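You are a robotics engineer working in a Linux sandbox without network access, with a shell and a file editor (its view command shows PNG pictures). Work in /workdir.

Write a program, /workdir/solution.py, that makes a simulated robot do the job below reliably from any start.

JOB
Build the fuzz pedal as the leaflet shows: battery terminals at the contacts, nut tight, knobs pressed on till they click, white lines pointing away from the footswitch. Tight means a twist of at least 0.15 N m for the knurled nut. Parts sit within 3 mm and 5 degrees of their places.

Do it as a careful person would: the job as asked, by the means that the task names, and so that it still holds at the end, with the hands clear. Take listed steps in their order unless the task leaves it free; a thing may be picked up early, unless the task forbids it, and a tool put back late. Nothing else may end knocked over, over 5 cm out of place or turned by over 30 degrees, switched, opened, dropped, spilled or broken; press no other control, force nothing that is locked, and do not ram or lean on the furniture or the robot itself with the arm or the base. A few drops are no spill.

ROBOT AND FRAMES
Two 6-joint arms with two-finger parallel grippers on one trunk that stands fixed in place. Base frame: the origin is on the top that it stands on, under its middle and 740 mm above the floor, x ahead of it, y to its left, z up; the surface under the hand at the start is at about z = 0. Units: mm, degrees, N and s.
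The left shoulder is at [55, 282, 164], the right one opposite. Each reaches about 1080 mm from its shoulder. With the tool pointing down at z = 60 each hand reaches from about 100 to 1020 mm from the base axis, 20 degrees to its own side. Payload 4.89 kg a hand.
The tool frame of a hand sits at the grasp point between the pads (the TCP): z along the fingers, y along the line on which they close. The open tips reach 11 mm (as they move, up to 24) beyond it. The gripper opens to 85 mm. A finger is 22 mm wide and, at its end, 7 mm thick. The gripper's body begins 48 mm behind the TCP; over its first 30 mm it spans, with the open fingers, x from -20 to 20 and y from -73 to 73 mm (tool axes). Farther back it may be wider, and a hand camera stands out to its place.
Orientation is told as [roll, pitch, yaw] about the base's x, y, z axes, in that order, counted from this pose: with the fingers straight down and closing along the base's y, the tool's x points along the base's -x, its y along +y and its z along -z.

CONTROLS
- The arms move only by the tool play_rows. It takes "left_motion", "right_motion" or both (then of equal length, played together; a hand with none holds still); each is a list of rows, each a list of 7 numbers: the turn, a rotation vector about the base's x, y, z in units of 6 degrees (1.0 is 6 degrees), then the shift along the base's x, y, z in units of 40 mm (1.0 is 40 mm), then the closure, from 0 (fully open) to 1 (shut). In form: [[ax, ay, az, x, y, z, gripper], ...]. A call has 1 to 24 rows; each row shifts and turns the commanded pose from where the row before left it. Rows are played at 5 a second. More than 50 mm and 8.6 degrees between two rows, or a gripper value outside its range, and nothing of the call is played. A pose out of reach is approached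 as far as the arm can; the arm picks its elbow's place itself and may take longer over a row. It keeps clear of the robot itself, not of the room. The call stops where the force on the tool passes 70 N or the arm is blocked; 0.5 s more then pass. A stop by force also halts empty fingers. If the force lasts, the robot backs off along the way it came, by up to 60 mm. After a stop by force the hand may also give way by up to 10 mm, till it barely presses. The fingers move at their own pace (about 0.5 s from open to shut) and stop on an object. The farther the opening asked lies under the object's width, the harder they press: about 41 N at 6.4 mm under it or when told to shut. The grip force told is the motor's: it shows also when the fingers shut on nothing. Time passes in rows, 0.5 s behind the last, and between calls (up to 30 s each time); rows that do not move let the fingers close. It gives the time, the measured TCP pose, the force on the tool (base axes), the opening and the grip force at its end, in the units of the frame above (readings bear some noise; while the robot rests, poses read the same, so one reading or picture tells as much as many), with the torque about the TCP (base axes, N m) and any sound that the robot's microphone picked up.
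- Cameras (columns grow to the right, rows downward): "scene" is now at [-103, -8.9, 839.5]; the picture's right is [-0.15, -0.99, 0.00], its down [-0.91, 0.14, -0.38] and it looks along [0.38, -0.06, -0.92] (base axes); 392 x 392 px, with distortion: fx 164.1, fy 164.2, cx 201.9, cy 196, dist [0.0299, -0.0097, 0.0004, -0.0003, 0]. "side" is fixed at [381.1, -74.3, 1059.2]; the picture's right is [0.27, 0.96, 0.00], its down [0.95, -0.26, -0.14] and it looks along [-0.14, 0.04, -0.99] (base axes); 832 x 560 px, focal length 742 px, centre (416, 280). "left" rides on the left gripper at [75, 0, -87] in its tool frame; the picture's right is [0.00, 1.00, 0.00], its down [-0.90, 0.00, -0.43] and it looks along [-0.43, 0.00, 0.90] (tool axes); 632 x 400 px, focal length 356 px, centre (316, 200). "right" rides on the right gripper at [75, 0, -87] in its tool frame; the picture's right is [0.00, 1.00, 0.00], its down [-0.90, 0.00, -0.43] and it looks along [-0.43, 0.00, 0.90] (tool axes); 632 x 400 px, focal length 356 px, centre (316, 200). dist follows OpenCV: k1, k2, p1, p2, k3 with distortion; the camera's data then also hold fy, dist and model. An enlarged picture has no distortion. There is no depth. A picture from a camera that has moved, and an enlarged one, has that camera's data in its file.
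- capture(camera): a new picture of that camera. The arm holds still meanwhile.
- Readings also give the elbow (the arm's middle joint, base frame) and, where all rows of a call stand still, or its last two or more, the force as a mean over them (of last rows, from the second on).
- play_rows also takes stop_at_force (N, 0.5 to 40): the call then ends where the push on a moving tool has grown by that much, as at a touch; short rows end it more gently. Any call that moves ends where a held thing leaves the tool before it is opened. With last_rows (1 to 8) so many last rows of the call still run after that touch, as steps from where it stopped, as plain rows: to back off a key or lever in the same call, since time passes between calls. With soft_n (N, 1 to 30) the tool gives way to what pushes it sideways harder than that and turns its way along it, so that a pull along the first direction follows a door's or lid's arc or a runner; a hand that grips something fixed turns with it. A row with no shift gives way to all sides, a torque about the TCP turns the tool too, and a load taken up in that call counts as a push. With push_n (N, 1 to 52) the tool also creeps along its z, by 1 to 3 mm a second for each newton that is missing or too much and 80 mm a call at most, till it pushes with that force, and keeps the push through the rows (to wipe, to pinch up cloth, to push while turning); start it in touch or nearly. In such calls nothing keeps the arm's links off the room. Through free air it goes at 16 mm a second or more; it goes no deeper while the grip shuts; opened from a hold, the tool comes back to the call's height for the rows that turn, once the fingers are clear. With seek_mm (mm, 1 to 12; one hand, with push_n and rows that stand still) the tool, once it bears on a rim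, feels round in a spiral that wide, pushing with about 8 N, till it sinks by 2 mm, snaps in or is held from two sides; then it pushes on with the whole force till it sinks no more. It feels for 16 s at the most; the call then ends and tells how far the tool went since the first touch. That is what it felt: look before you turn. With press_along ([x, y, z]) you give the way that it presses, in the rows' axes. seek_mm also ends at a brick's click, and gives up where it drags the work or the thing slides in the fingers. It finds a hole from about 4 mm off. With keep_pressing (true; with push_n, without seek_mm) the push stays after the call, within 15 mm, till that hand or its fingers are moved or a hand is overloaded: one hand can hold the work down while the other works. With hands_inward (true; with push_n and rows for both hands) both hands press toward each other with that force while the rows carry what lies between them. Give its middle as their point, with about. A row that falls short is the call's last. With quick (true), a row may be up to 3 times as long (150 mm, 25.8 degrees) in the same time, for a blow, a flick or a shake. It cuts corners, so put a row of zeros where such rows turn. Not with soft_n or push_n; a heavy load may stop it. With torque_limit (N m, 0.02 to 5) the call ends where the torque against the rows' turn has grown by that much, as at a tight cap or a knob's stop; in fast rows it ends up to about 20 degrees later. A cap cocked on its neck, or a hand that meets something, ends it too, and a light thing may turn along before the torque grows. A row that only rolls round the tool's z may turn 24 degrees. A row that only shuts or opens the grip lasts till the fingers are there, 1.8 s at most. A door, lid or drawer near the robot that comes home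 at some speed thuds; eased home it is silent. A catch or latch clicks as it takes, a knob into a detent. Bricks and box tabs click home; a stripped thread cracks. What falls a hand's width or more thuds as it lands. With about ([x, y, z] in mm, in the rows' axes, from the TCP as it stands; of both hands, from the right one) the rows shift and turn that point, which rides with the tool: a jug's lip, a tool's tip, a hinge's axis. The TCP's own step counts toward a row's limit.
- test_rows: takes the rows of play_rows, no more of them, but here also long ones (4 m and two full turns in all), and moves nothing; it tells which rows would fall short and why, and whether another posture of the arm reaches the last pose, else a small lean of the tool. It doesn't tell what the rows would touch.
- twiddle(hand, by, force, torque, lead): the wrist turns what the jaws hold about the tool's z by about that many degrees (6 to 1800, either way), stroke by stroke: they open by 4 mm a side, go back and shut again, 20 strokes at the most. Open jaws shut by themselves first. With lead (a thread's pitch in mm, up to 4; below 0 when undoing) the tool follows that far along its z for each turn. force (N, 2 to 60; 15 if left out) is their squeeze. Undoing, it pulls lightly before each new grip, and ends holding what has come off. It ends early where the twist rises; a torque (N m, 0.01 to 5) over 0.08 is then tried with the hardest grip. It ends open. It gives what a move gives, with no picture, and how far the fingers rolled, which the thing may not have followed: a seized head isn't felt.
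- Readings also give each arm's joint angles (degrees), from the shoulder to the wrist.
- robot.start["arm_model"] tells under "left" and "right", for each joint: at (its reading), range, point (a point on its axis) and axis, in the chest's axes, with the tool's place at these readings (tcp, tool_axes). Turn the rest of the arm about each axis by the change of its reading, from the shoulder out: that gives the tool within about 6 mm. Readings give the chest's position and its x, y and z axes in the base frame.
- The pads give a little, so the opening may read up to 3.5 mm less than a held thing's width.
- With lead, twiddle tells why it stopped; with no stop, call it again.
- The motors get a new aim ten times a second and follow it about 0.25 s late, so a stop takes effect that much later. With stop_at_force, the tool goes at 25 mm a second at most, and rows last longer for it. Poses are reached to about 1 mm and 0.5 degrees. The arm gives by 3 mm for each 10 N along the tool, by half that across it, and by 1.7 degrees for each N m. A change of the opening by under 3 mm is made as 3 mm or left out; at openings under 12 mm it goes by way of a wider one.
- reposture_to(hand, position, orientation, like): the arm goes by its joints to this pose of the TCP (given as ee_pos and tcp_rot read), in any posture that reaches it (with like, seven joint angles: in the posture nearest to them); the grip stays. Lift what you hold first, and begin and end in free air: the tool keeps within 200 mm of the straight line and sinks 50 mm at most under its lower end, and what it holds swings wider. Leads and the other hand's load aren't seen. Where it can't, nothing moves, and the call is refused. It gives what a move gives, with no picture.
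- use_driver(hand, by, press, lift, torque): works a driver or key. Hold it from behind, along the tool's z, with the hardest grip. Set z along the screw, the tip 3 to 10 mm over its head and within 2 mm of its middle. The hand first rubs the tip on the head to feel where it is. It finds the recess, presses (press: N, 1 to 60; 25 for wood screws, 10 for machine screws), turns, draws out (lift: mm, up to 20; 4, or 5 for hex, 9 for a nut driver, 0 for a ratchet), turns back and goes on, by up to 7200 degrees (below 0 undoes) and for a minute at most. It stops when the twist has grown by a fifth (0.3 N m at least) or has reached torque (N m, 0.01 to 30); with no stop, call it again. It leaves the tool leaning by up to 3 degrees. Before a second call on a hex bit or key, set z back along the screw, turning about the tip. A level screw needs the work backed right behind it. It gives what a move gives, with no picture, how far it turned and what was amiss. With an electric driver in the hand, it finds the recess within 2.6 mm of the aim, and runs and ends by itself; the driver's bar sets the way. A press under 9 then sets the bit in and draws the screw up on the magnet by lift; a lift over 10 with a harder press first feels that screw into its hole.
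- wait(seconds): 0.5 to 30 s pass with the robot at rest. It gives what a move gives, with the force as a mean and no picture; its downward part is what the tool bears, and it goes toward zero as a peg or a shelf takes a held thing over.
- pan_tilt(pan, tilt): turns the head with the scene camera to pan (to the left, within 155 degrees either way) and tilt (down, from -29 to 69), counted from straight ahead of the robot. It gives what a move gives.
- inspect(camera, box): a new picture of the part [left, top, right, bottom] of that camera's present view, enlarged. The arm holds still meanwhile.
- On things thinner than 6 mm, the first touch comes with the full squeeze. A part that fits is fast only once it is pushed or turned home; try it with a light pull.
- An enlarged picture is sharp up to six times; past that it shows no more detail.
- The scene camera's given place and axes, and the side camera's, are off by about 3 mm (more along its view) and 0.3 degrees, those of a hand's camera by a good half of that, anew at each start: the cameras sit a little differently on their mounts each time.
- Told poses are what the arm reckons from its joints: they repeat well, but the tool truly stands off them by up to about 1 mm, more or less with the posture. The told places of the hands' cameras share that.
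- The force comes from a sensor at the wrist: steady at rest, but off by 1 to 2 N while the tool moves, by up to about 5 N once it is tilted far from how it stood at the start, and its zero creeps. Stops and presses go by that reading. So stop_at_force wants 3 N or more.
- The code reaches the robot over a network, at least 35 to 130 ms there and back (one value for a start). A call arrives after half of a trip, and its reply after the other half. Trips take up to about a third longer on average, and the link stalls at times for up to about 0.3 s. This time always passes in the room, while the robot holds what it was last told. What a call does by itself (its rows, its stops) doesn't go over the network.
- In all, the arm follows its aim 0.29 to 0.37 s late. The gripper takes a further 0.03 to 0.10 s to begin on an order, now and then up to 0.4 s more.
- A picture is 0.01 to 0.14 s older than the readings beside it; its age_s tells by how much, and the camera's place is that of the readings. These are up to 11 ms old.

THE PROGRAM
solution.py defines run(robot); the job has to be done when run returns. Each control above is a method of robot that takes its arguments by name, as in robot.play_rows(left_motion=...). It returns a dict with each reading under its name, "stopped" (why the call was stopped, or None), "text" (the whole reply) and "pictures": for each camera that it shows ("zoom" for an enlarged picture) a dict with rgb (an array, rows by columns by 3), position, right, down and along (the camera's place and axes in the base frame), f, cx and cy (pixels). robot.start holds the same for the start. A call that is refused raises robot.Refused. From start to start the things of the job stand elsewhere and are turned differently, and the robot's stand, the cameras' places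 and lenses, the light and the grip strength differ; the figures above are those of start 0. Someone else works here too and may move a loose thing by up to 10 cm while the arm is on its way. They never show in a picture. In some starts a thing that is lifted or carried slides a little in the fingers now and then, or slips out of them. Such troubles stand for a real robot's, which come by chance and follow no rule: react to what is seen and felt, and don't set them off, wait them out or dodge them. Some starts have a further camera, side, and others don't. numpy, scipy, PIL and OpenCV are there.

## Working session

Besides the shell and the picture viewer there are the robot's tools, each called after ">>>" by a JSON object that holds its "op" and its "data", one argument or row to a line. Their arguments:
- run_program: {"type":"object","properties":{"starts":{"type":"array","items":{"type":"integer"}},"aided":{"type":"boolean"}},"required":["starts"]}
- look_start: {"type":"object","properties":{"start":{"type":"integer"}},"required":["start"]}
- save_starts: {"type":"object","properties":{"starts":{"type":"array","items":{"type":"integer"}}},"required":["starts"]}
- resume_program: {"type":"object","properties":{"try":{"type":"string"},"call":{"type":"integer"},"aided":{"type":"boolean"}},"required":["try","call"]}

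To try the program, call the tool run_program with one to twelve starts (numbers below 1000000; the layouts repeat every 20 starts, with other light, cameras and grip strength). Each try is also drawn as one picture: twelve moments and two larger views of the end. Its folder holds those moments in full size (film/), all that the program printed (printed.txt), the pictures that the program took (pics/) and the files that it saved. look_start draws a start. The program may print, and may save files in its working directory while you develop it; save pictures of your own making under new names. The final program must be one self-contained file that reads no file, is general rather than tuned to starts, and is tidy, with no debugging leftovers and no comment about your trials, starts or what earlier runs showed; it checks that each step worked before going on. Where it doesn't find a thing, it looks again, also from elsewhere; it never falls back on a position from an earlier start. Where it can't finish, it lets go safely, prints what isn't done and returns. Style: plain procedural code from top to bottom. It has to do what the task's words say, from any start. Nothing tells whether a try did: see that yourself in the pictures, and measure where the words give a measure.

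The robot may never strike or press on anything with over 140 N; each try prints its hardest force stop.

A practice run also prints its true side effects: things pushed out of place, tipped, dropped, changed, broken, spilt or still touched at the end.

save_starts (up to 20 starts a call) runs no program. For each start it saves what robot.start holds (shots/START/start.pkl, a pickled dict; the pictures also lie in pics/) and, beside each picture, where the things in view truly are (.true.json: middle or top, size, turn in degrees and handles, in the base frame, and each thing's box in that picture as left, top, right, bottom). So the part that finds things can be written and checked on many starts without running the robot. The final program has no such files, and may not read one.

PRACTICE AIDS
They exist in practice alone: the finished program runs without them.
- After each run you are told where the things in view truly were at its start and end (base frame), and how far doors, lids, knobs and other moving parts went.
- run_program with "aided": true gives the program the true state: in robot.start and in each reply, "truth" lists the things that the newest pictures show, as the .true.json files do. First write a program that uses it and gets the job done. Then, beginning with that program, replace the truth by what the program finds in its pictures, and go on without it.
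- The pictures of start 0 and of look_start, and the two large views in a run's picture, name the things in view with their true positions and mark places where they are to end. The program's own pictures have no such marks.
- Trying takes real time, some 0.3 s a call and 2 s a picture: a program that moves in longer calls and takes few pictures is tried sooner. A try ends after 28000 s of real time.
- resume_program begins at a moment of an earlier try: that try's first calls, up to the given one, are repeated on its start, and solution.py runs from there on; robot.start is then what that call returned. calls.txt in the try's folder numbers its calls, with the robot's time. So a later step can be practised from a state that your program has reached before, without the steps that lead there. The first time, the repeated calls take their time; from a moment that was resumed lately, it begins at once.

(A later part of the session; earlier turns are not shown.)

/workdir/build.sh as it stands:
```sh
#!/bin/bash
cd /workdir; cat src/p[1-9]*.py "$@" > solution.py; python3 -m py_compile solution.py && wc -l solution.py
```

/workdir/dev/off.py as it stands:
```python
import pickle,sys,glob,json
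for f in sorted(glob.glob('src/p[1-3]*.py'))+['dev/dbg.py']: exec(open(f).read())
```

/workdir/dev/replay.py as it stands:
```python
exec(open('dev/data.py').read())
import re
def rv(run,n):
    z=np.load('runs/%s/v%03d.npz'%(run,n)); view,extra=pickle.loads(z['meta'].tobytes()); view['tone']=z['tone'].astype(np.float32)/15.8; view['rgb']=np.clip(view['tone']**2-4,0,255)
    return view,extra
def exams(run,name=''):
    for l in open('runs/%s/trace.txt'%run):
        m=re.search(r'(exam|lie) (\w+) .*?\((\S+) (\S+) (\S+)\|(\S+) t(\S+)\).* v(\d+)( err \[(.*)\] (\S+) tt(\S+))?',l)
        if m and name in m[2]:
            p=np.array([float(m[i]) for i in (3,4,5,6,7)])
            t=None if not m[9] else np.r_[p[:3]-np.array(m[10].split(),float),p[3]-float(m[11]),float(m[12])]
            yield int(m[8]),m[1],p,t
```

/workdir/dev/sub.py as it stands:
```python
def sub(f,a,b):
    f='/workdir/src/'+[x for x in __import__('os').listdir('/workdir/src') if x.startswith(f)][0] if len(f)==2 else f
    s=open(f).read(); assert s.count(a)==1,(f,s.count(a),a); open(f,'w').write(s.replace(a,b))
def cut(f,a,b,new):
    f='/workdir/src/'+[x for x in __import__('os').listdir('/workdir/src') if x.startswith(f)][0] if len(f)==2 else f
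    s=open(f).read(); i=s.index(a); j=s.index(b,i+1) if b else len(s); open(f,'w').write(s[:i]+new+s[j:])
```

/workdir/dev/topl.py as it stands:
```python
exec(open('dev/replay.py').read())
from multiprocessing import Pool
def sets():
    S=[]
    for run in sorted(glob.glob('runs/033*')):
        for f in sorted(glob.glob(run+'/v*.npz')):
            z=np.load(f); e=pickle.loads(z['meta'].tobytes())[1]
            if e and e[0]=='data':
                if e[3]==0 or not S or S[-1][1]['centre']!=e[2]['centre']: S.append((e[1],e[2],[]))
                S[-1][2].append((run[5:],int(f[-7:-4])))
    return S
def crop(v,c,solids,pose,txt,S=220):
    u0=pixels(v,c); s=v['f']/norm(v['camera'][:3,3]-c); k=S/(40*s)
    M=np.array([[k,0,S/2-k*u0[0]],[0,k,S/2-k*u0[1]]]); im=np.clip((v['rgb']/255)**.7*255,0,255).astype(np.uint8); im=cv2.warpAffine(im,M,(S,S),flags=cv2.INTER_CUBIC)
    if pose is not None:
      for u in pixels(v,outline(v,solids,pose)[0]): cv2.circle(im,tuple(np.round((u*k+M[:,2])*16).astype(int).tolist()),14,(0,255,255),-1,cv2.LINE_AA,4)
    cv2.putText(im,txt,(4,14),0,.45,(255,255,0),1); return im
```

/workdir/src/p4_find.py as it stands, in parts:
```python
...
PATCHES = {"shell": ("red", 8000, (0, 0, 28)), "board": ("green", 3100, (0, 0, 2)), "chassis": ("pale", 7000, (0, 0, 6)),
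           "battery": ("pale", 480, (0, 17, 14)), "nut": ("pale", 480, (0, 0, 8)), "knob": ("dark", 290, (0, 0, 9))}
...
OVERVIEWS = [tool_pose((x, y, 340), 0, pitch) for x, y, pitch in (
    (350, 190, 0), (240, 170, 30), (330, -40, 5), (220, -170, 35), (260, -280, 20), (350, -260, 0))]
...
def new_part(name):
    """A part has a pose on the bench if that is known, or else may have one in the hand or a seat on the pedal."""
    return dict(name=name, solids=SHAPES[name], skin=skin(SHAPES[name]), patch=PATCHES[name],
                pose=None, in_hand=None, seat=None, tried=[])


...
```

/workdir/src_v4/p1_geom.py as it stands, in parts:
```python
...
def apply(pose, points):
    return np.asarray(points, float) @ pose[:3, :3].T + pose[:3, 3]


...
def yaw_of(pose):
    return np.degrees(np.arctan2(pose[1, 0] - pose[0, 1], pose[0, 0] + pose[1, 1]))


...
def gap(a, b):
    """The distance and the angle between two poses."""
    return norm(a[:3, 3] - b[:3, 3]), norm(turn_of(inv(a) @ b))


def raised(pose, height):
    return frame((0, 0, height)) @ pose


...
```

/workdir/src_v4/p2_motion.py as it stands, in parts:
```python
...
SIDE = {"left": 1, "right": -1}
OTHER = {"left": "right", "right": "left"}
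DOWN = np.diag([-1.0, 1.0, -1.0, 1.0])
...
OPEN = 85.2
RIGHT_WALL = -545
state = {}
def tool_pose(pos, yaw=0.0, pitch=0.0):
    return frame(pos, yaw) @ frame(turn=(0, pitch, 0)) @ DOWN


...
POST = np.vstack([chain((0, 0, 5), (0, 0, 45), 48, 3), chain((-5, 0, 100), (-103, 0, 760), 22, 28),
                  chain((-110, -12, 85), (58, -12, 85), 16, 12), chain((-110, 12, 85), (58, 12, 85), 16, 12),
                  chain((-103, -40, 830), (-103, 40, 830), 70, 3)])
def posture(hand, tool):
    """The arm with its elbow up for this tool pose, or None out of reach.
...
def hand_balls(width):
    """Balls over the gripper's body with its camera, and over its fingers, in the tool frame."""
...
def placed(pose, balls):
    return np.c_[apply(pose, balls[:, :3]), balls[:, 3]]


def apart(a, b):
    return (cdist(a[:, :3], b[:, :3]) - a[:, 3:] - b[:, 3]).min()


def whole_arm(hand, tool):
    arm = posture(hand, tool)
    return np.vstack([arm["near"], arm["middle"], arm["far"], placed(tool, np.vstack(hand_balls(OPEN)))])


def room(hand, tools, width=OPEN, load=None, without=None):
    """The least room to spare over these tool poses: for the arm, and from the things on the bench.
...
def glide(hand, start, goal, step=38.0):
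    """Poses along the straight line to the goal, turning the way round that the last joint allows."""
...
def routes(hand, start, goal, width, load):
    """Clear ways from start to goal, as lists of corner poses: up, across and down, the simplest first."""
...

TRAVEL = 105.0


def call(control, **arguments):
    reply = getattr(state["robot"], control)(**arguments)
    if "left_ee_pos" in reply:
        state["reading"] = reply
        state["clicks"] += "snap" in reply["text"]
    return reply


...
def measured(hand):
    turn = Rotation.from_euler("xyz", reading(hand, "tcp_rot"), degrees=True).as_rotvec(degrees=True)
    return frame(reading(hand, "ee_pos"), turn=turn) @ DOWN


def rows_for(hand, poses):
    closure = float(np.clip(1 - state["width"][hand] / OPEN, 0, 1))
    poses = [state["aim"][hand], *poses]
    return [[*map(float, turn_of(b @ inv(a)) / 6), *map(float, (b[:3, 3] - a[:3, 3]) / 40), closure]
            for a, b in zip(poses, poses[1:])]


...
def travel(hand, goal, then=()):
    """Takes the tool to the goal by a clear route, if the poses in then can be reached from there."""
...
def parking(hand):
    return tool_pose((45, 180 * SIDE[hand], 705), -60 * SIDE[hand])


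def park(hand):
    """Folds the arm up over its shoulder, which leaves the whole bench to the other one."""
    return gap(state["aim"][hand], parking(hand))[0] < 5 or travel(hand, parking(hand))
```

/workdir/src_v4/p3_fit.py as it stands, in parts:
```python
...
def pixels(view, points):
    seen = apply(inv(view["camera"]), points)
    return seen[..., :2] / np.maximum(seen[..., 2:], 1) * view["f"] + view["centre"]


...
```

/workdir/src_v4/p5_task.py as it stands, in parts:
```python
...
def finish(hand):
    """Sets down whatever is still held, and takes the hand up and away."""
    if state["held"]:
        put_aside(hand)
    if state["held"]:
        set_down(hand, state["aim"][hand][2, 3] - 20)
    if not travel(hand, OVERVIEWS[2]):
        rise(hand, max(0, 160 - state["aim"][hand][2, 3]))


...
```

View /tmp/m1.png

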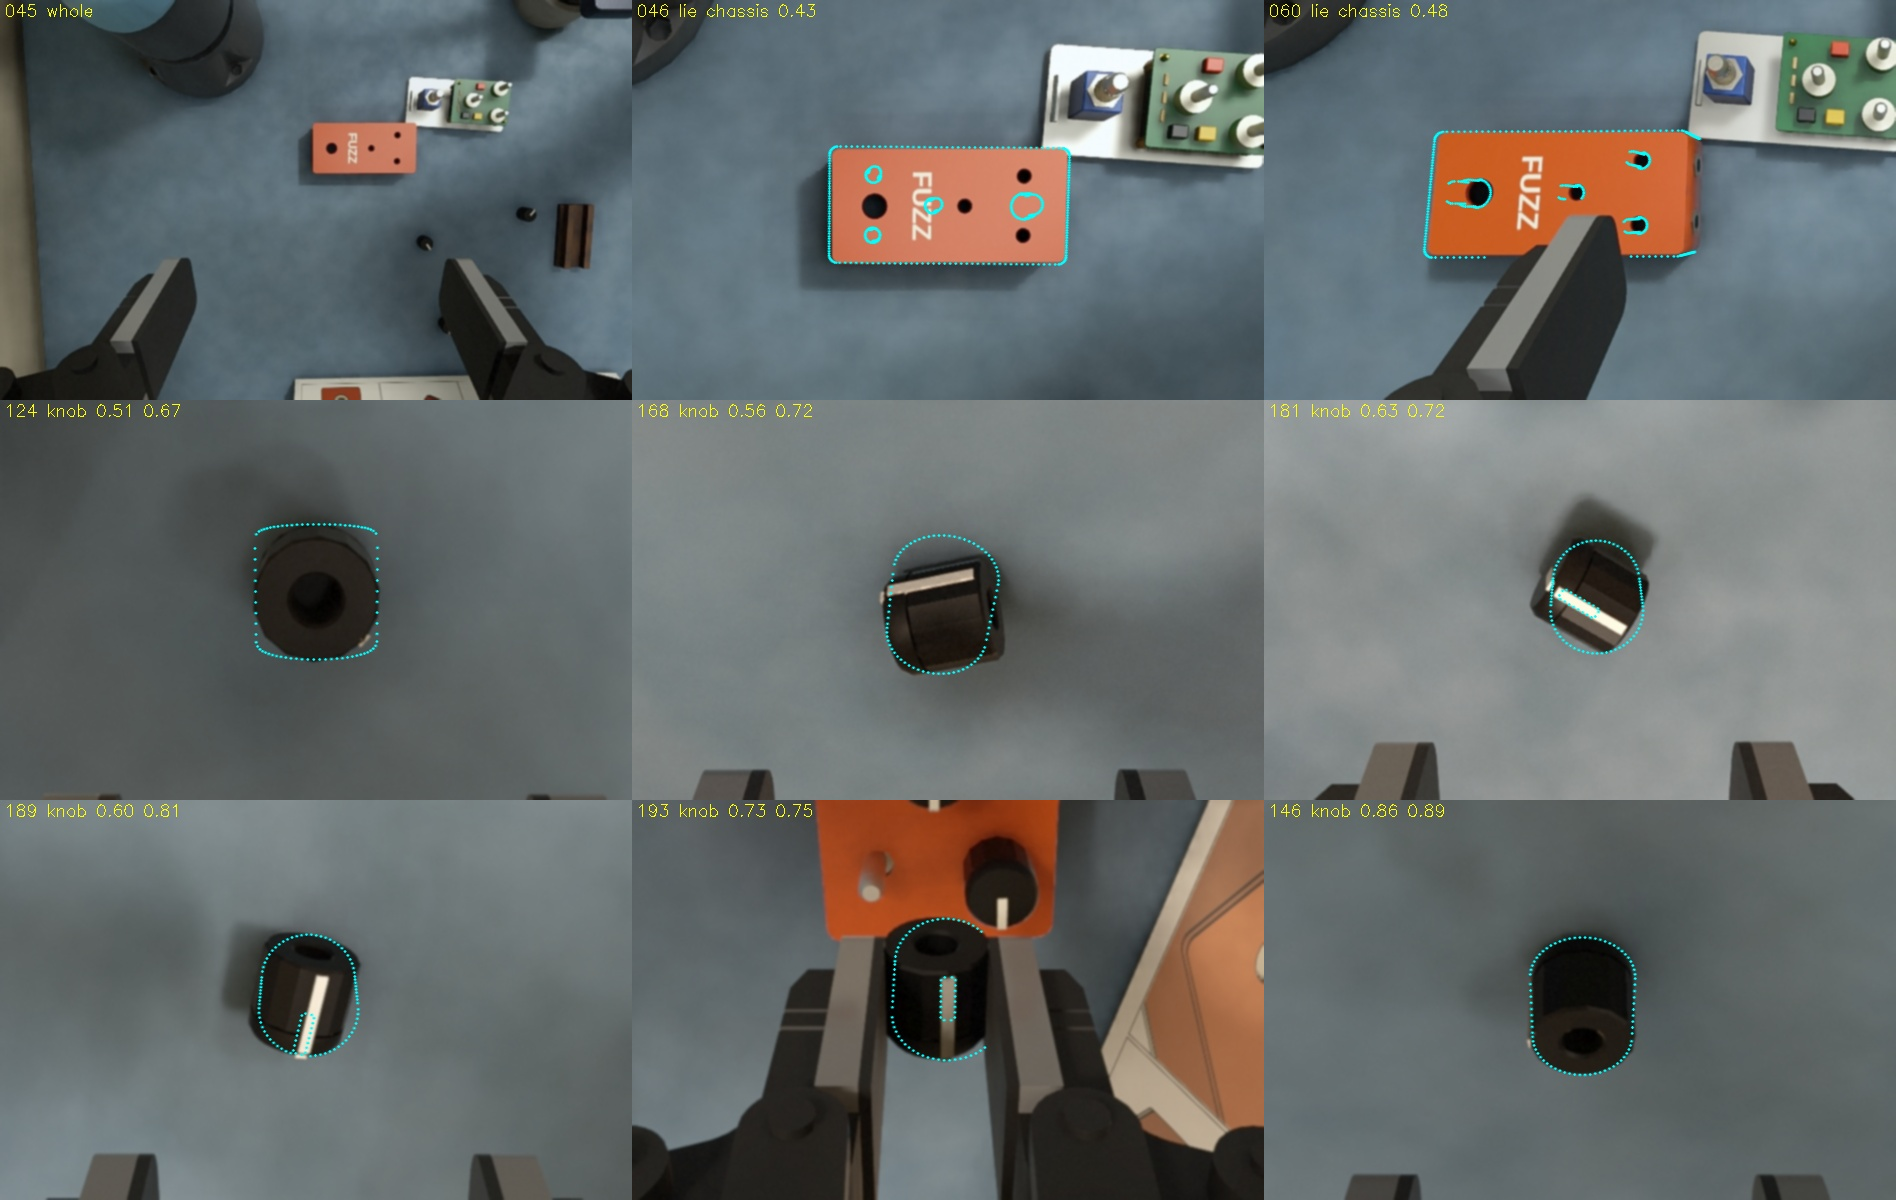

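```bash
cd /workdir && grep -E "left the tool" runs/035*/trace.txt | grep -E " w (0|[0-9])\.[0-9] " | cut -c1-150; echo; tail -24 runs/035_start57/trace.txt | cut -c1-100 | grep -v whole; sed -n '/^496 /,/^500 /p' runs/035_start62/trace.txt | cut -c1-200; grep -E "^(28[0-9]) " runs/035_start65/trace.txt | cut -c1-150; sed -n '/^12[0-4] /p;/^33[0-9] /p' runs/035_start52/trace.txt | cut -c1-140
```

```text
runs/035_start52/trace.txt:336   . r 15 (479.3 -117.0 117.1|39.4 t0.2) F [0.6, -0.4, -0.1] Tz 0.01 w 0.0 34.1 STOP stopped in row 8 (right hand): the 
runs/035_start57/trace.txt:118   . l 8 (220.0 -144.0 134.1|-93.1 t0.3) F [-0.3, -0.2, -0.6] Tz 0.02 w 0.0 33.0 STOP stopped in row 8 (left hand): the 
runs/035_start62/trace.txt:377   . l 24 (389.2 15.9 126.3|-34.5 t0.1) F [-0.1, 0.1, -0.2] Tz 0.02 w 0.0 30.5 STOP stopped in row 19 (left hand): the h
runs/035_start62/trace.txt:498    . l 24 (229.1 57.8 105.1|52.6 t28.0) F [-0.8, -0.6, 0.2] Tz -0.07 w 0.0 33.2 STOP stopped in row 6 (left hand): the 
runs/035_start62/trace.txt:576    . r 24 (275.1 33.4 105.2|25.0 t37.3) F [0.5, -0.1, 0.8] Tz 0.0 w 0.0 30.3 STOP stopped in row 20 (right hand): the h
runs/035_start63/trace.txt:293    . r 12 (378.3 -76.6 72.0|53.5 t0.4) F [0.3, 0.2, 3.5] Tz 0.0 w 9.6 1.1 STOP stopped in row 10 (right hand): the held

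251  > survey left t=201
255   lie knob 0.90 (421.9 -112.1 -0.0|-74.3 t0.0) v099 
256   lie knob 0.91 (278.3 -17.2 0.0|50.3 t0.0) v100 
257   lie knob 0.88 (314.3 -143.1 -0.0|-54.1 t0.0) v101 
261   lie shell 0.94 (198.3 -224.5 -0.0|0.1 t0.0) v103 
268   lie nut 0.93 (425.9 212.4 -0.0|-0.0 t0.0) v106 
298 < install = False
300 END
496   > put_down left (390.0 -90.0 2.9|93.4 t20.0) t=591
498    . l 24 (229.1 57.8 105.1|52.6 t28.0) F [-0.8, -0.6, 0.2] Tz -0.07 w 0.0 33.2 STOP stopped in row 6 (left hand): the held thing left the tool;  
498    < travel left (390.3 -102.5 43.8|-84.8 t45.0) = False
498   > put_aside left t=593
500  > survey left t=596
280    . r 7 (221.8 -2.5 71.7|91.5 t0.5) F [-2.4, -0.3, 51.5] Tz -0.02 w 9.9 2.6  
281    . r 12 (221.2 -3.9 72.2|68.3 t0.6) F [-3.5, -6.3, 53.2] Tz 0.39 w 9.9 3.0  
282    . r 4 (221.3 -3.6 72.2|60.1 t0.3) F [-3.9, -7.3, 52.9] Tz 0.38 w 9.9 3.4  
283    . r 4 (221.3 -3.7 72.2|52.4 t0.5) F [-6.2, -5.5, 54.0] Tz 0.36 w 10.3 3.8  
284    . r 4 (221.6 -3.3 71.6|44.2 t0.6) F [-3.2, -3.0, 52.8] Tz 0.39 w 10.3 3.9  
285    . r 2 (221.9 -1.6 74.5|44.1 t0.2) F [0.5, 0.2, 0.1] Tz 0.0 w 13.7 0.0 STOP stopped in row 2 (right hand): the held thing left the tool; 
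285   < twist_hard = [0.23 0.22 0.2  0.23]
288  < tighten = True
288  > sits right nut (0.0 -38.0 38.6|0.0 t0.0) 180 t=407
122   exam chassis share 0.80 score 0.91 (441.0 13.4 -0.0|57.5 t0.0) n757  moved 0.5 0.0  v044 
123   exam board share 0.50 score 0.45 (476.0 -8.0 97.9|55.9 t1.5) n385 held moved 0.7 2.3 FAIL v045 
123   < check_hold right = False
123  < put_on = False
123  > put_aside right t=110
123   > put_down right (360.0 -90.0 0.0|57.5 t0.0) t=110
330   . r 11 stop=6 (487.2 -206.2 30.2|80.5 t0.1) F [0.5, 0.4, 0.7] Tz -0.02 w 37.2 0.0  
331   exam knob share 0.94 score 0.89 (487.4 -206.6 -0.0|155.3 t0.0) n98  moved 0.2 0.3  v084 
333   exam knob share 0.98 score 0.82 (487.2 -206.5 -0.0|155.8 t0.0) n70  moved 0.3 0.4  v085 
334  > put_on right (0.0 8.0 41.3|0.0 t0.0) t=436
336   . r 15 (479.3 -117.0 117.1|39.4 t0.2) F [0.6, -0.4, -0.1] Tz 0.01 w 0.0 34.1 STOP stopped in row 8 (right hand): the held thing left t
336   < travel right (468.0 7.6 135.0|-17.7 t0.1) = False
339   exam chassis share 0.61 score 0.80 (444.0 14.7 0.0|57.6 t0.0) n464  moved 0.5 0.0  v086 
339   < check_hold right = False
339  < put_on = False
339  > put_aside right t=441
```

```bash
cd /workdir && cat > dev/x7.py <<'EOF'


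def run(robot):
    parts = [new_part(name) for name in (*PATCHES, "knob", "knob")]
    state.update(robot=robot, reading=robot.start, hand="right", held=None, clicks=0, parts=parts, clutter=np.zeros((0, 3)),
                 leaflets=cKDTree([(2000, 0, 0)]), width=dict.fromkeys(SIDE, OPEN))
    state["aim"] = {hand: measured(hand) for hand in SIDE}
    hand='right'
    print({k:v for k,v in robot.start.items() if 'right_' in k and ('pos' in k or 'rot' in k or 'joint' in k)}, posture(hand,state['aim'][hand])['roll'])
    for i,corners in enumerate(routes(hand,state['aim'][hand],parking(hand),OPEN,None)):
        poses = [state["aim"][hand]]
        for corner in corners[1:]:
            poses += glide(hand, poses[-1], corner, 1000)[::-8][::-1]
        print([(*p[:3,3].round().tolist(),round(yaw_of(p@DOWN))) for p in poses])
        print(call("test_rows", **{hand + "_motion": rows_for(hand, poses[1:])})["text"][:420])
        if i==3: break
EOF
./build.sh dev/x7.py
```

```text
1460 solution.py
```

>>> {"op": "resume_program", "data": {
  "try": "035_start65",
  "call": 290
}}

```text
start 65: the program ran to its end; ended at 409 s after 0 calls; force stops 0; side effects: none; picture: runs/036_start65/film.png
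truly, at the start (base frame, mm): pedal chassis middle [181.0, 0.0, 29.0], turned 84.0 degrees; block battery middle [159.0, 211.0, 9.0], turned -139.0 degrees; circuit board middle [217.0, 97.0, 26.0], turned -27.0 degrees; pedal shell middle [329.0, -107.0, 16.0], turned -125.0 degrees; knurled nut middle [328.0, 152.0, 5.0], turned 150.0 degrees; pointer knob middle [153.0, -112.0, 8.0], turned 52.0 degrees; pointer knob middle [207.0, -311.0, 8.0], turned 178.0 degrees; pointer knob middle [309.0, -324.0, 8.0], turned -180.0 degrees; pedal leaflet middle [608.0, -36.0, 133.0], turned -88.0 degrees; board rest middle [231.0, 132.0, 8.0], turned -79.0 degrees; steel pole middle [293.0, 410.0, 17.0], turned -90.0 degrees; pickup cover middle [378.0, 470.0, 10.0], turned -87.0 degrees
truly, at the end (base frame, mm): pedal chassis middle [185.0, 2.0, 29.0], turned 84.0 degrees; block battery middle [164.0, 4.0, 15.0], turned 84.0 degrees; circuit board middle [164.0, 4.0, 40.0], turned 84.0 degrees; pedal shell middle [185.0, 2.0, 22.0], turned 84.0 degrees; knurled nut middle [222.0, -2.0, 43.0], turned -146.0 degrees; pointer knob middle [153.0, -112.0, 8.0], turned 52.0 degrees; pointer knob middle [207.0, -311.0, 8.0], turned 178.0 degrees; pointer knob middle [309.0, -324.0, 8.0], turned -180.0 degrees; board rest middle [230.0, 132.0, 8.0], turned -79.0 degrees; pedal leaflet middle [608.0, -36.0, 133.0], turned -88.0 degrees; steel pole middle [253.0, 410.0, 17.0], turned -90.0 degrees; steel pole middle [293.0, 410.0, 17.0], turned -90.0 degrees
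{'right_ee_pos': [183.6, 2.2, 135.0], 'right_tcp_rot': [0.1, 0.0, 44.2], 'right_joint angles': [55.9, -1.4, 0.0, 124.2, 122.8, 89.9, 11.7]} -11.691799628567345
```

```bash
cd /workdir && cat > /tmp/t2.py <<'EOF'
exec(open('dev/data.py').read())
state.update(hand='right',held=None,parts=[],clutter=np.zeros((0,3)),leaflets=cKDTree([(2000,0,0)]))
hand='right'
start=tool_pose((183.6,2.2,135),44.2); state['aim']={'left':parking('left'),'right':start}
goal=parking(hand)
print(room(hand,[start]),room(hand,[goal]))
for h in (105,200,340):
    first=raised(start,max(0,h-135)); print(h,room(hand,glide(hand,start,first,25)),[round(room(hand,[p])[0]) for p in glide(hand,first,goal,40)] if h==340 else room(hand,glide(hand,first,goal,25)))
for i,o in enumerate(OVERVIEWS): print(i,len(list(routes(hand,start,o,OPEN,None))),len(list(routes(hand,o,goal,OPEN,None))))
def detail(tool):
    arm=posture(hand,tool); body,fingers=hand_balls(OPEN); own=placed(tool,np.vstack([body,fingers])); every=np.vstack([arm['near'],arm['middle'],arm['far'],own]); other=whole_arm('left',parking('left'))
    return np.round([apart(own,arm['near'])-25,apart(arm['far'],arm['near'])-30,apart(every,POST)-12,apart(every,other)-20,(every[:,1]-every[:,3]).min()-RIGHT_WALL])
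for x,y in ((290,0),(330,-260),(420,0)):
    hub=goal.copy(); hub[:2,3]=x,y
    print(x,y,np.min([detail(p) for p in glide(hand,start,hub,25)],0),np.min([detail(p) for p in glide(hand,hub,goal,25)],0))
print(np.min([detail(p) for p in glide(hand,start,goal,25)],0),detail(goal))
EOF
python3 /tmp/t2.py; grep -E "^(1?[0-9]?[0-9]) .*(level_lens|pick_up)" runs/035_start65/trace.txt | cut -c1-90
```

```text
(np.float64(51.0), 50.0) (np.float64(15.661592549393959), 50.0)
105 (np.float64(51.0), 50.0) (np.float64(-82.65925080771876), 50.0)
200 (np.float64(23.42549453379729), 50.0) (np.float64(-73.83286905660657), 50.0)
340 (np.float64(0.5302354358985895), 50.0) [-15, -28, -38, -45, -49, -50, -47, -41, -31, -13, 16]
0 39 6
1 40 12
2 39 6
3 36 9
4 33 9
5 27 6
48  > level_lens right (162.5 3.1 32.7|173.2 t0.0) t=38
53  > pick_up right battery (0.0 1.8 27.1|90.0 t0.0) 26.5 46.5 t=45
100  > level_lens right (143.8 4.2 60.1|173.6 t0.0) t=100
100  > pick_up right board (0.0 17.0 35.5|90.0 t0.0) 36 56 t=100
130  > level_lens right (181.4 -0.3 36.6|173.6 t0.0) t=134
130  > pick_up right shell (0.0 0.0 31.0|90.0 t0.0) 58 78 t=134
163  > level_lens right (219.9 -4.4 64.2|143.7 t0.0) t=182
163  > pick_up right nut (0.0 0.0 25.6|60.0 t0.0) 23.5 43.5 t=182Traceback (most recent call last):
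  File "/tmp/t2.py", line 15, in <module>
    print(x,y,np.min([detail(p) for p in glide(hand,start,hub,25)],0),np.min([detail(p) for p in glide(hand,hub,goal,25)],0))
                      ~~~~~~^^^
  File "/tmp/t2.py", line 11, in detail
    arm=posture(hand,tool); body,fingers=hand_balls(OPEN); own=placed(tool,np.vstack([body,fingers])); every=np.vstack([arm['near'],arm['middle'],arm['far'],own]); other=whole_arm('left',parking('left'))
                                                                                                                        ~~~^^^^^^^^
TypeError: 'NoneType' object is not subscriptable
```

```bash
cd /workdir && cat > /tmp/t2.py <<'EOF'
exec(open('dev/data.py').read())
from multiprocessing import Pool
state.update(held=None,parts=[],clutter=np.zeros((0,3)),leaflets=cKDTree([(2000,0,0)]))
def job(a):
    hand,x,y,yaw,pitch=a
    start=tool_pose((x,y,135),yaw,pitch); state['hand']=hand; state['aim']={OTHER[hand]:parking(OTHER[hand]),hand:start}
    if room(hand,[start])[0]<0: return None
    return [next(routes(hand,start,g,OPEN,None),None) is not None for g in (parking(hand),OVERVIEWS[0],OVERVIEWS[-1])]
rng=np.random.default_rng(0)
J=[(h,round(rng.uniform(90,500)),round(rng.uniform(-380,330)),round(rng.uniform(-180,180)),rng.choice([0,0,0,30,-30])) for h in SIDE for _ in range(250)]
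with Pool(2) as P: R=P.map(job,J)
for h in SIDE:
    r=np.array([x for j,x in zip(J,R) if x and j[0]==h]); print(h,len(r),(~r).sum(0))
print([(j,x) for j,x in zip(J,R) if x and not all(x)][:14])
EOF
time OMP_NUM_THREADS=1 python3 /tmp/t2.py
```

```text
left 209 [0 0 0]
right 189 [9 0 0]
[(('right', 231, 17, -172, np.int64(30)), [False, True, True]), (('right', 115, 7, -100, np.int64(0)), [False, True, True]), (('right', 232, 20, 171, np.int64(30)), [False, True, True]), (('right', 381, -234, 154, np.int64(30)), [False, True, True]), (('right', 148, 27, 99, np.int64(0)), [False, True, True]), (('right', 278, -160, -179, np.int64(0)), [False, True, True]), (('right', 356, -118, 31, np.int64(-30)), [False, True, True]), (('right', 96, 109, 176, np.int64(0)), [False, True, True]), (('right', 104, -5, -91, np.int64(0)), [False, True, True])]
real	0m17.753s
user	0m33.758s
sys	0m0.064s
```

```bash
cd /workdir && cat > /tmp/e1.py <<'EOF'
exec(open('/workdir/dev/sub.py').read())
cut('p2','def park(hand)',None,'''def park(hand):
    """Folds the arm up over its shoulder, which leaves the whole bench to the other one."""
    if gap(state["aim"][hand], parking(hand))[0] < 5:
        return True
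    return travel(hand, parking(hand)) or (travel(hand, ALOFT) and travel(hand, parking(hand)))
''')
sub('p2','TRAVEL = 105.0\n','TRAVEL = 105.0\nALOFT = tool_pose((330, -40, 340))\n')
sub('p5','travel(hand, OVERVIEWS[2])','travel(hand, ALOFT)')
EOF
python3 /tmp/e1.py
cat > /tmp/t3.py <<'EOF'
exec(open('dev/topl.py').read())
ims=[]
for run,n in (('035_start62',168),('035_start62',181),('035_start62',189),('035_start62',124),('035_start62',146),('035_start62',157),('035_start62',182),('035_start62',185),('034_start41',127),('034_start45',112)):
    v,e=rv(run,n); c=apply(e[2][0],(0,0,8.25)); v['rgb']=np.clip(v['rgb']*2.2,0,255)
    u0=pixels(v,c); s=v['f']/norm(v['camera'][:3,3]-c); S=360; k=S/(30*s)
    M=np.array([[k,0,S/2-k*u0[0]],[0,k,S/2-k*u0[1]]]); im=np.clip((v['rgb']/255)**.6*255,0,255).astype(np.uint8); ims.append(cv2.warpAffine(im,M,(S,S),flags=cv2.INTER_CUBIC))
cv2.imwrite('/tmp/m1.png',np.vstack([np.hstack(ims[:5]),np.hstack(ims[5:])])[:,:,::-1])
EOF
python3 /tmp/t3.py
```

```text
(no output)
```

View /tmp/m1.png

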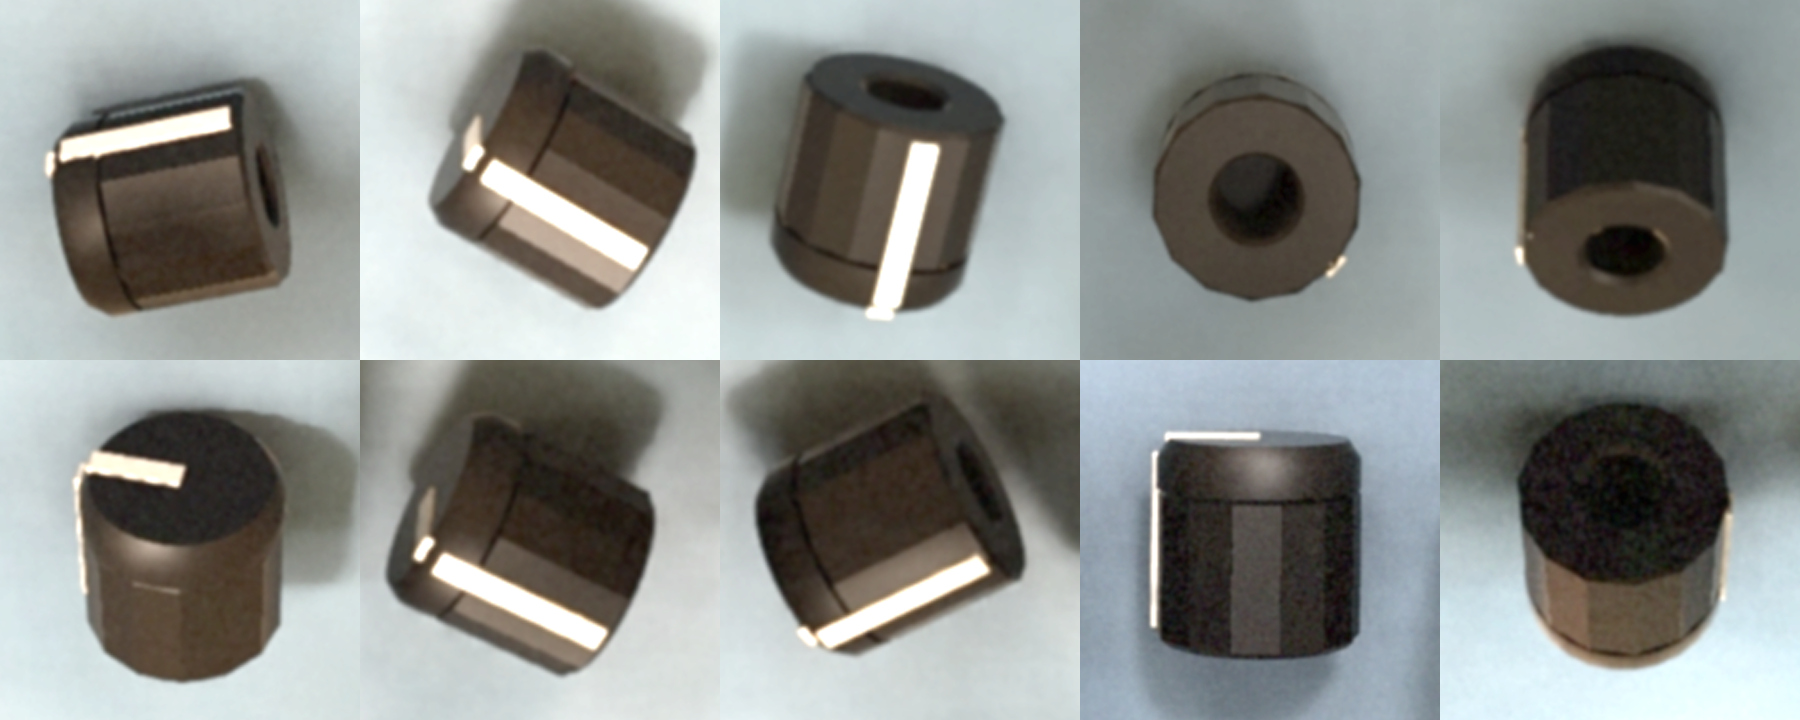

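```bash
cd /workdir && cat dev/x6.py; cat > /tmp/t3.py <<'EOF'
exec(open('dev/topl.py').read())
for name,t,vs in sets(): print(name,{k:t[k] for k in ('centre','yaw','tilt')},[(r,n) for r,n in vs][:1],[ (round(yaw_of(rv('033_s'+r if not r.startswith('0') else r,n)[0]['tool']@DOWN)),round(rv('033_s'+r if not r.startswith('0') else r,n)[0]['tool'][2,3])) for r,n in vs])
print(t)
EOF
python3 /tmp/t3.py
```

```text
def truth_now(name):
    return [(q['centre'],q['yaw'],q['tilt']) for q in TR['truth'] or [] if NAMES.get(q['name'])==name]
def topple(part):
    """dev: turn a part away from upright by one step"""
    for _ in range(4):
        if part['pose'] is None: survey(state['hand'])
        if part['pose'] is None: return False
        pose=part['pose']; points=apply(pose,part['skin']); middle=(points.min(0)+points.max(0))/2
        axis,turns=(pose[:3,1],[70,-70]) if tilt_of(pose)<45 else (np.cross(pose[:3,2],UP),[-70])
        width,yaw=np.ptp(points@axis),np.degrees(np.arctan2(-axis[0],axis[1]))
        grips=[(inv(pose)@tool_pose((*middle[:2],2+tip_reach(width)),yaw+half),width,0) for half in (0,180)]
        lies=[resting(part,turn_of(frame(turn=t*axis)@pose)) for t in turns]
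        for goal in [frame(s,t)@l for s in free_spots() for l in lies for t in range(0,360,45)]:
            pl=plans(part,goal,leaning(grips))[:1]
            if pl: break
        hand,*grip=pl[0]
        if work_with(hand) and pick_up(hand,part,*grip):
            put_down(hand,goal); part['tried'].clear(); return True

def run(robot):
    begin(robot); rng=np.random.default_rng(int(abs(state['aim']['left'][0,3])+abs(state['pedal']['pose'][0,3])*7))
    out=[]
    for k,part in enumerate(locate('nut')+locate('knob')):
        name=part['name']; before=part['pose'][:3,3]
        if not topple(part): continue
        hand=state['hand']; spot=measured(hand)[:3,3]
        v=look(hand); T=[q for q in TR['truth'] if NAMES.get(q['name'])==name and q['tilt']>45]
        if not T: print('not toppled',name); continue
        q=min(T,key=lambda q:norm(q['centre']-spot)); c=np.array(q['centre'],float); part['pose']=frame((*c[:2],0)); print(name,q['centre'],q['yaw'],q['tilt'])
        for j in range(7):
            for _ in range(20):
                tool=backed(tool_pose(c+(0,0,20),rng.uniform(-180,180),rng.choice([-25,0,25])),70) if j<5 else tool_pose(c+(*rng.uniform(-110,110,2),330),0,0)
                if min(room(hand,[tool],45))>0: break
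            set_width(hand,37 if j<5 else OPEN)
            if travel(hand,tool):
                v=look(hand,c+grid(1,1,np.eye(3))*(20 if j<5 else 30)); overlay(v,None,None,'data',('data',name,q,j))
    print('calls',TR['calls'])
nut {'centre': [219.0, 104.0, 12.0], 'yaw': 95.0, 'tilt': 90} [('033_start41', 74)] [(31, 101), (54, 101), (-46, 96), (-74, 102), (6, 102), (0, 342), (0, 342)]
knob {'centre': [318.0, -27.0, 9.0], 'yaw': -105.0, 'tilt': 90} [('033_start41', 85)] [(11, 93), (35, 99), (7, 92), (45, 93), (150, 93), (0, 338), (0, 338)]
knob {'centre': [396.0, 100.0, 9.0], 'yaw': -34.0, 'tilt': 90} [('033_start41', 96)] [(-109, 98), (-5, 99), (9, 92), (-53, 92), (-162, 99), (0, 340), (0, 339)]
knob {'centre': [378.0, 24.0, 9.0], 'yaw': 115.0, 'tilt': 90} [('033_start41', 107)] [(-163, 92), (100, 93), (-54, 99), (104, 92), (-63, 92), (0, 339), (0, 339)]
nut {'centre': [386.0, 38.0, 12.0], 'yaw': -179.0, 'tilt': 90} [('033_start45', 34)] [(-84, 102), (-170, 95), (-8, 102), (-69, 96), (-95, 96), (0, 342), (0, 342)]
knob {'centre': [306.0, 69.0, 9.0], 'yaw': -41.0, 'tilt': 90} [('033_start45', 45)] [(19, 99), (-53, 92), (-96, 98), (-150, 99), (62, 99), (0, 339), (0, 338)]
knob {'centre': [380.0, -30.0, 9.0], 'yaw': -92.0, 'tilt': 90} [('033_start45', 56)] [(71, 99), (72, 99), (18, 93), (80, 99), (-153, 92), (0, 339), (0, 339)]
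knob {'centre': [198.0, -90.0, 9.0], 'yaw': 87.0, 'tilt': 90} [('033_start45', 67)] [(178, 92), (-22, 92), (124, 99), (87, 92), (67, 92), (0, 339), (0, 338)]
nut {'centre': [397.0, -24.0, 12.0], 'yaw': -45.0, 'tilt': 90} [('033_start50', 36)] [(114, 95), (-132, 95), (93, 96), (12, 96), (-150, 95), (0, 343), (0, 342)]
knob {'centre': [217.0, 99.0, 9.0], 'yaw': -36.0, 'tilt': 90} [('033_start50', 47)] [(-145, 93), (-6, 99), (173, 92), (-164, 98), (16, 93), (0, 339), (0, 339)]
knob {'centre': [368.0, -81.0, 9.0], 'yaw': 138.0, 'tilt': 90} [('033_start50', 58)] [(-147, 99), (71, 99), (23, 92), (-55, 92), (63, 99), (0, 339), (0, 339)]
knob {'centre': [215.0, 37.0, 9.0], 'yaw': -39.0, 'tilt': 90} [('033_start50', 69)] [(-179, 92), (87, 92), (-169, 92), (178, 93), (117, 98), (0, 339), (0, 339)]
nut {'centre': [391.0, 69.0, 12.0], 'yaw': 0.0, 'tilt': 90} [('033_start54', 35)] [(130, 102), (53, 102), (1, 102), (73, 102), (27, 103), (0, 342), (0, 342)]
knob {'centre': [300.0, 102.0, 9.0], 'yaw': 174.0, 'tilt': 90} [('033_start54', 46)] [(-148, 92), (-85, 93), (49, 99), (26, 92), (-141, 92), (0, 338), (0, 338)]
knob {'centre': [208.0, -101.0, 9.0], 'yaw': -28.0, 'tilt': 90} [('033_start54', 57)] [(-168, 99), (23, 92), (146, 99), (175, 99), (64, 99), (0, 339), (0, 339)]
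knob {'centre': [332.0, 70.0, 9.0], 'yaw': 1.0, 'tilt': 90} [('033_start54', 68)] [(25, 99), (-95, 92), (118, 92), (6, 92), (169, 99), (0, 340), (0, 339)]
{'name': 'pointer knob', 'centre': [332.0, 70.0, 9.0], 'size': [17.0, 17.0, 16.0], 'yaw': 1.0, 'tilt': 90, 'foot_top_z': [-2.0, 20.0]}
```

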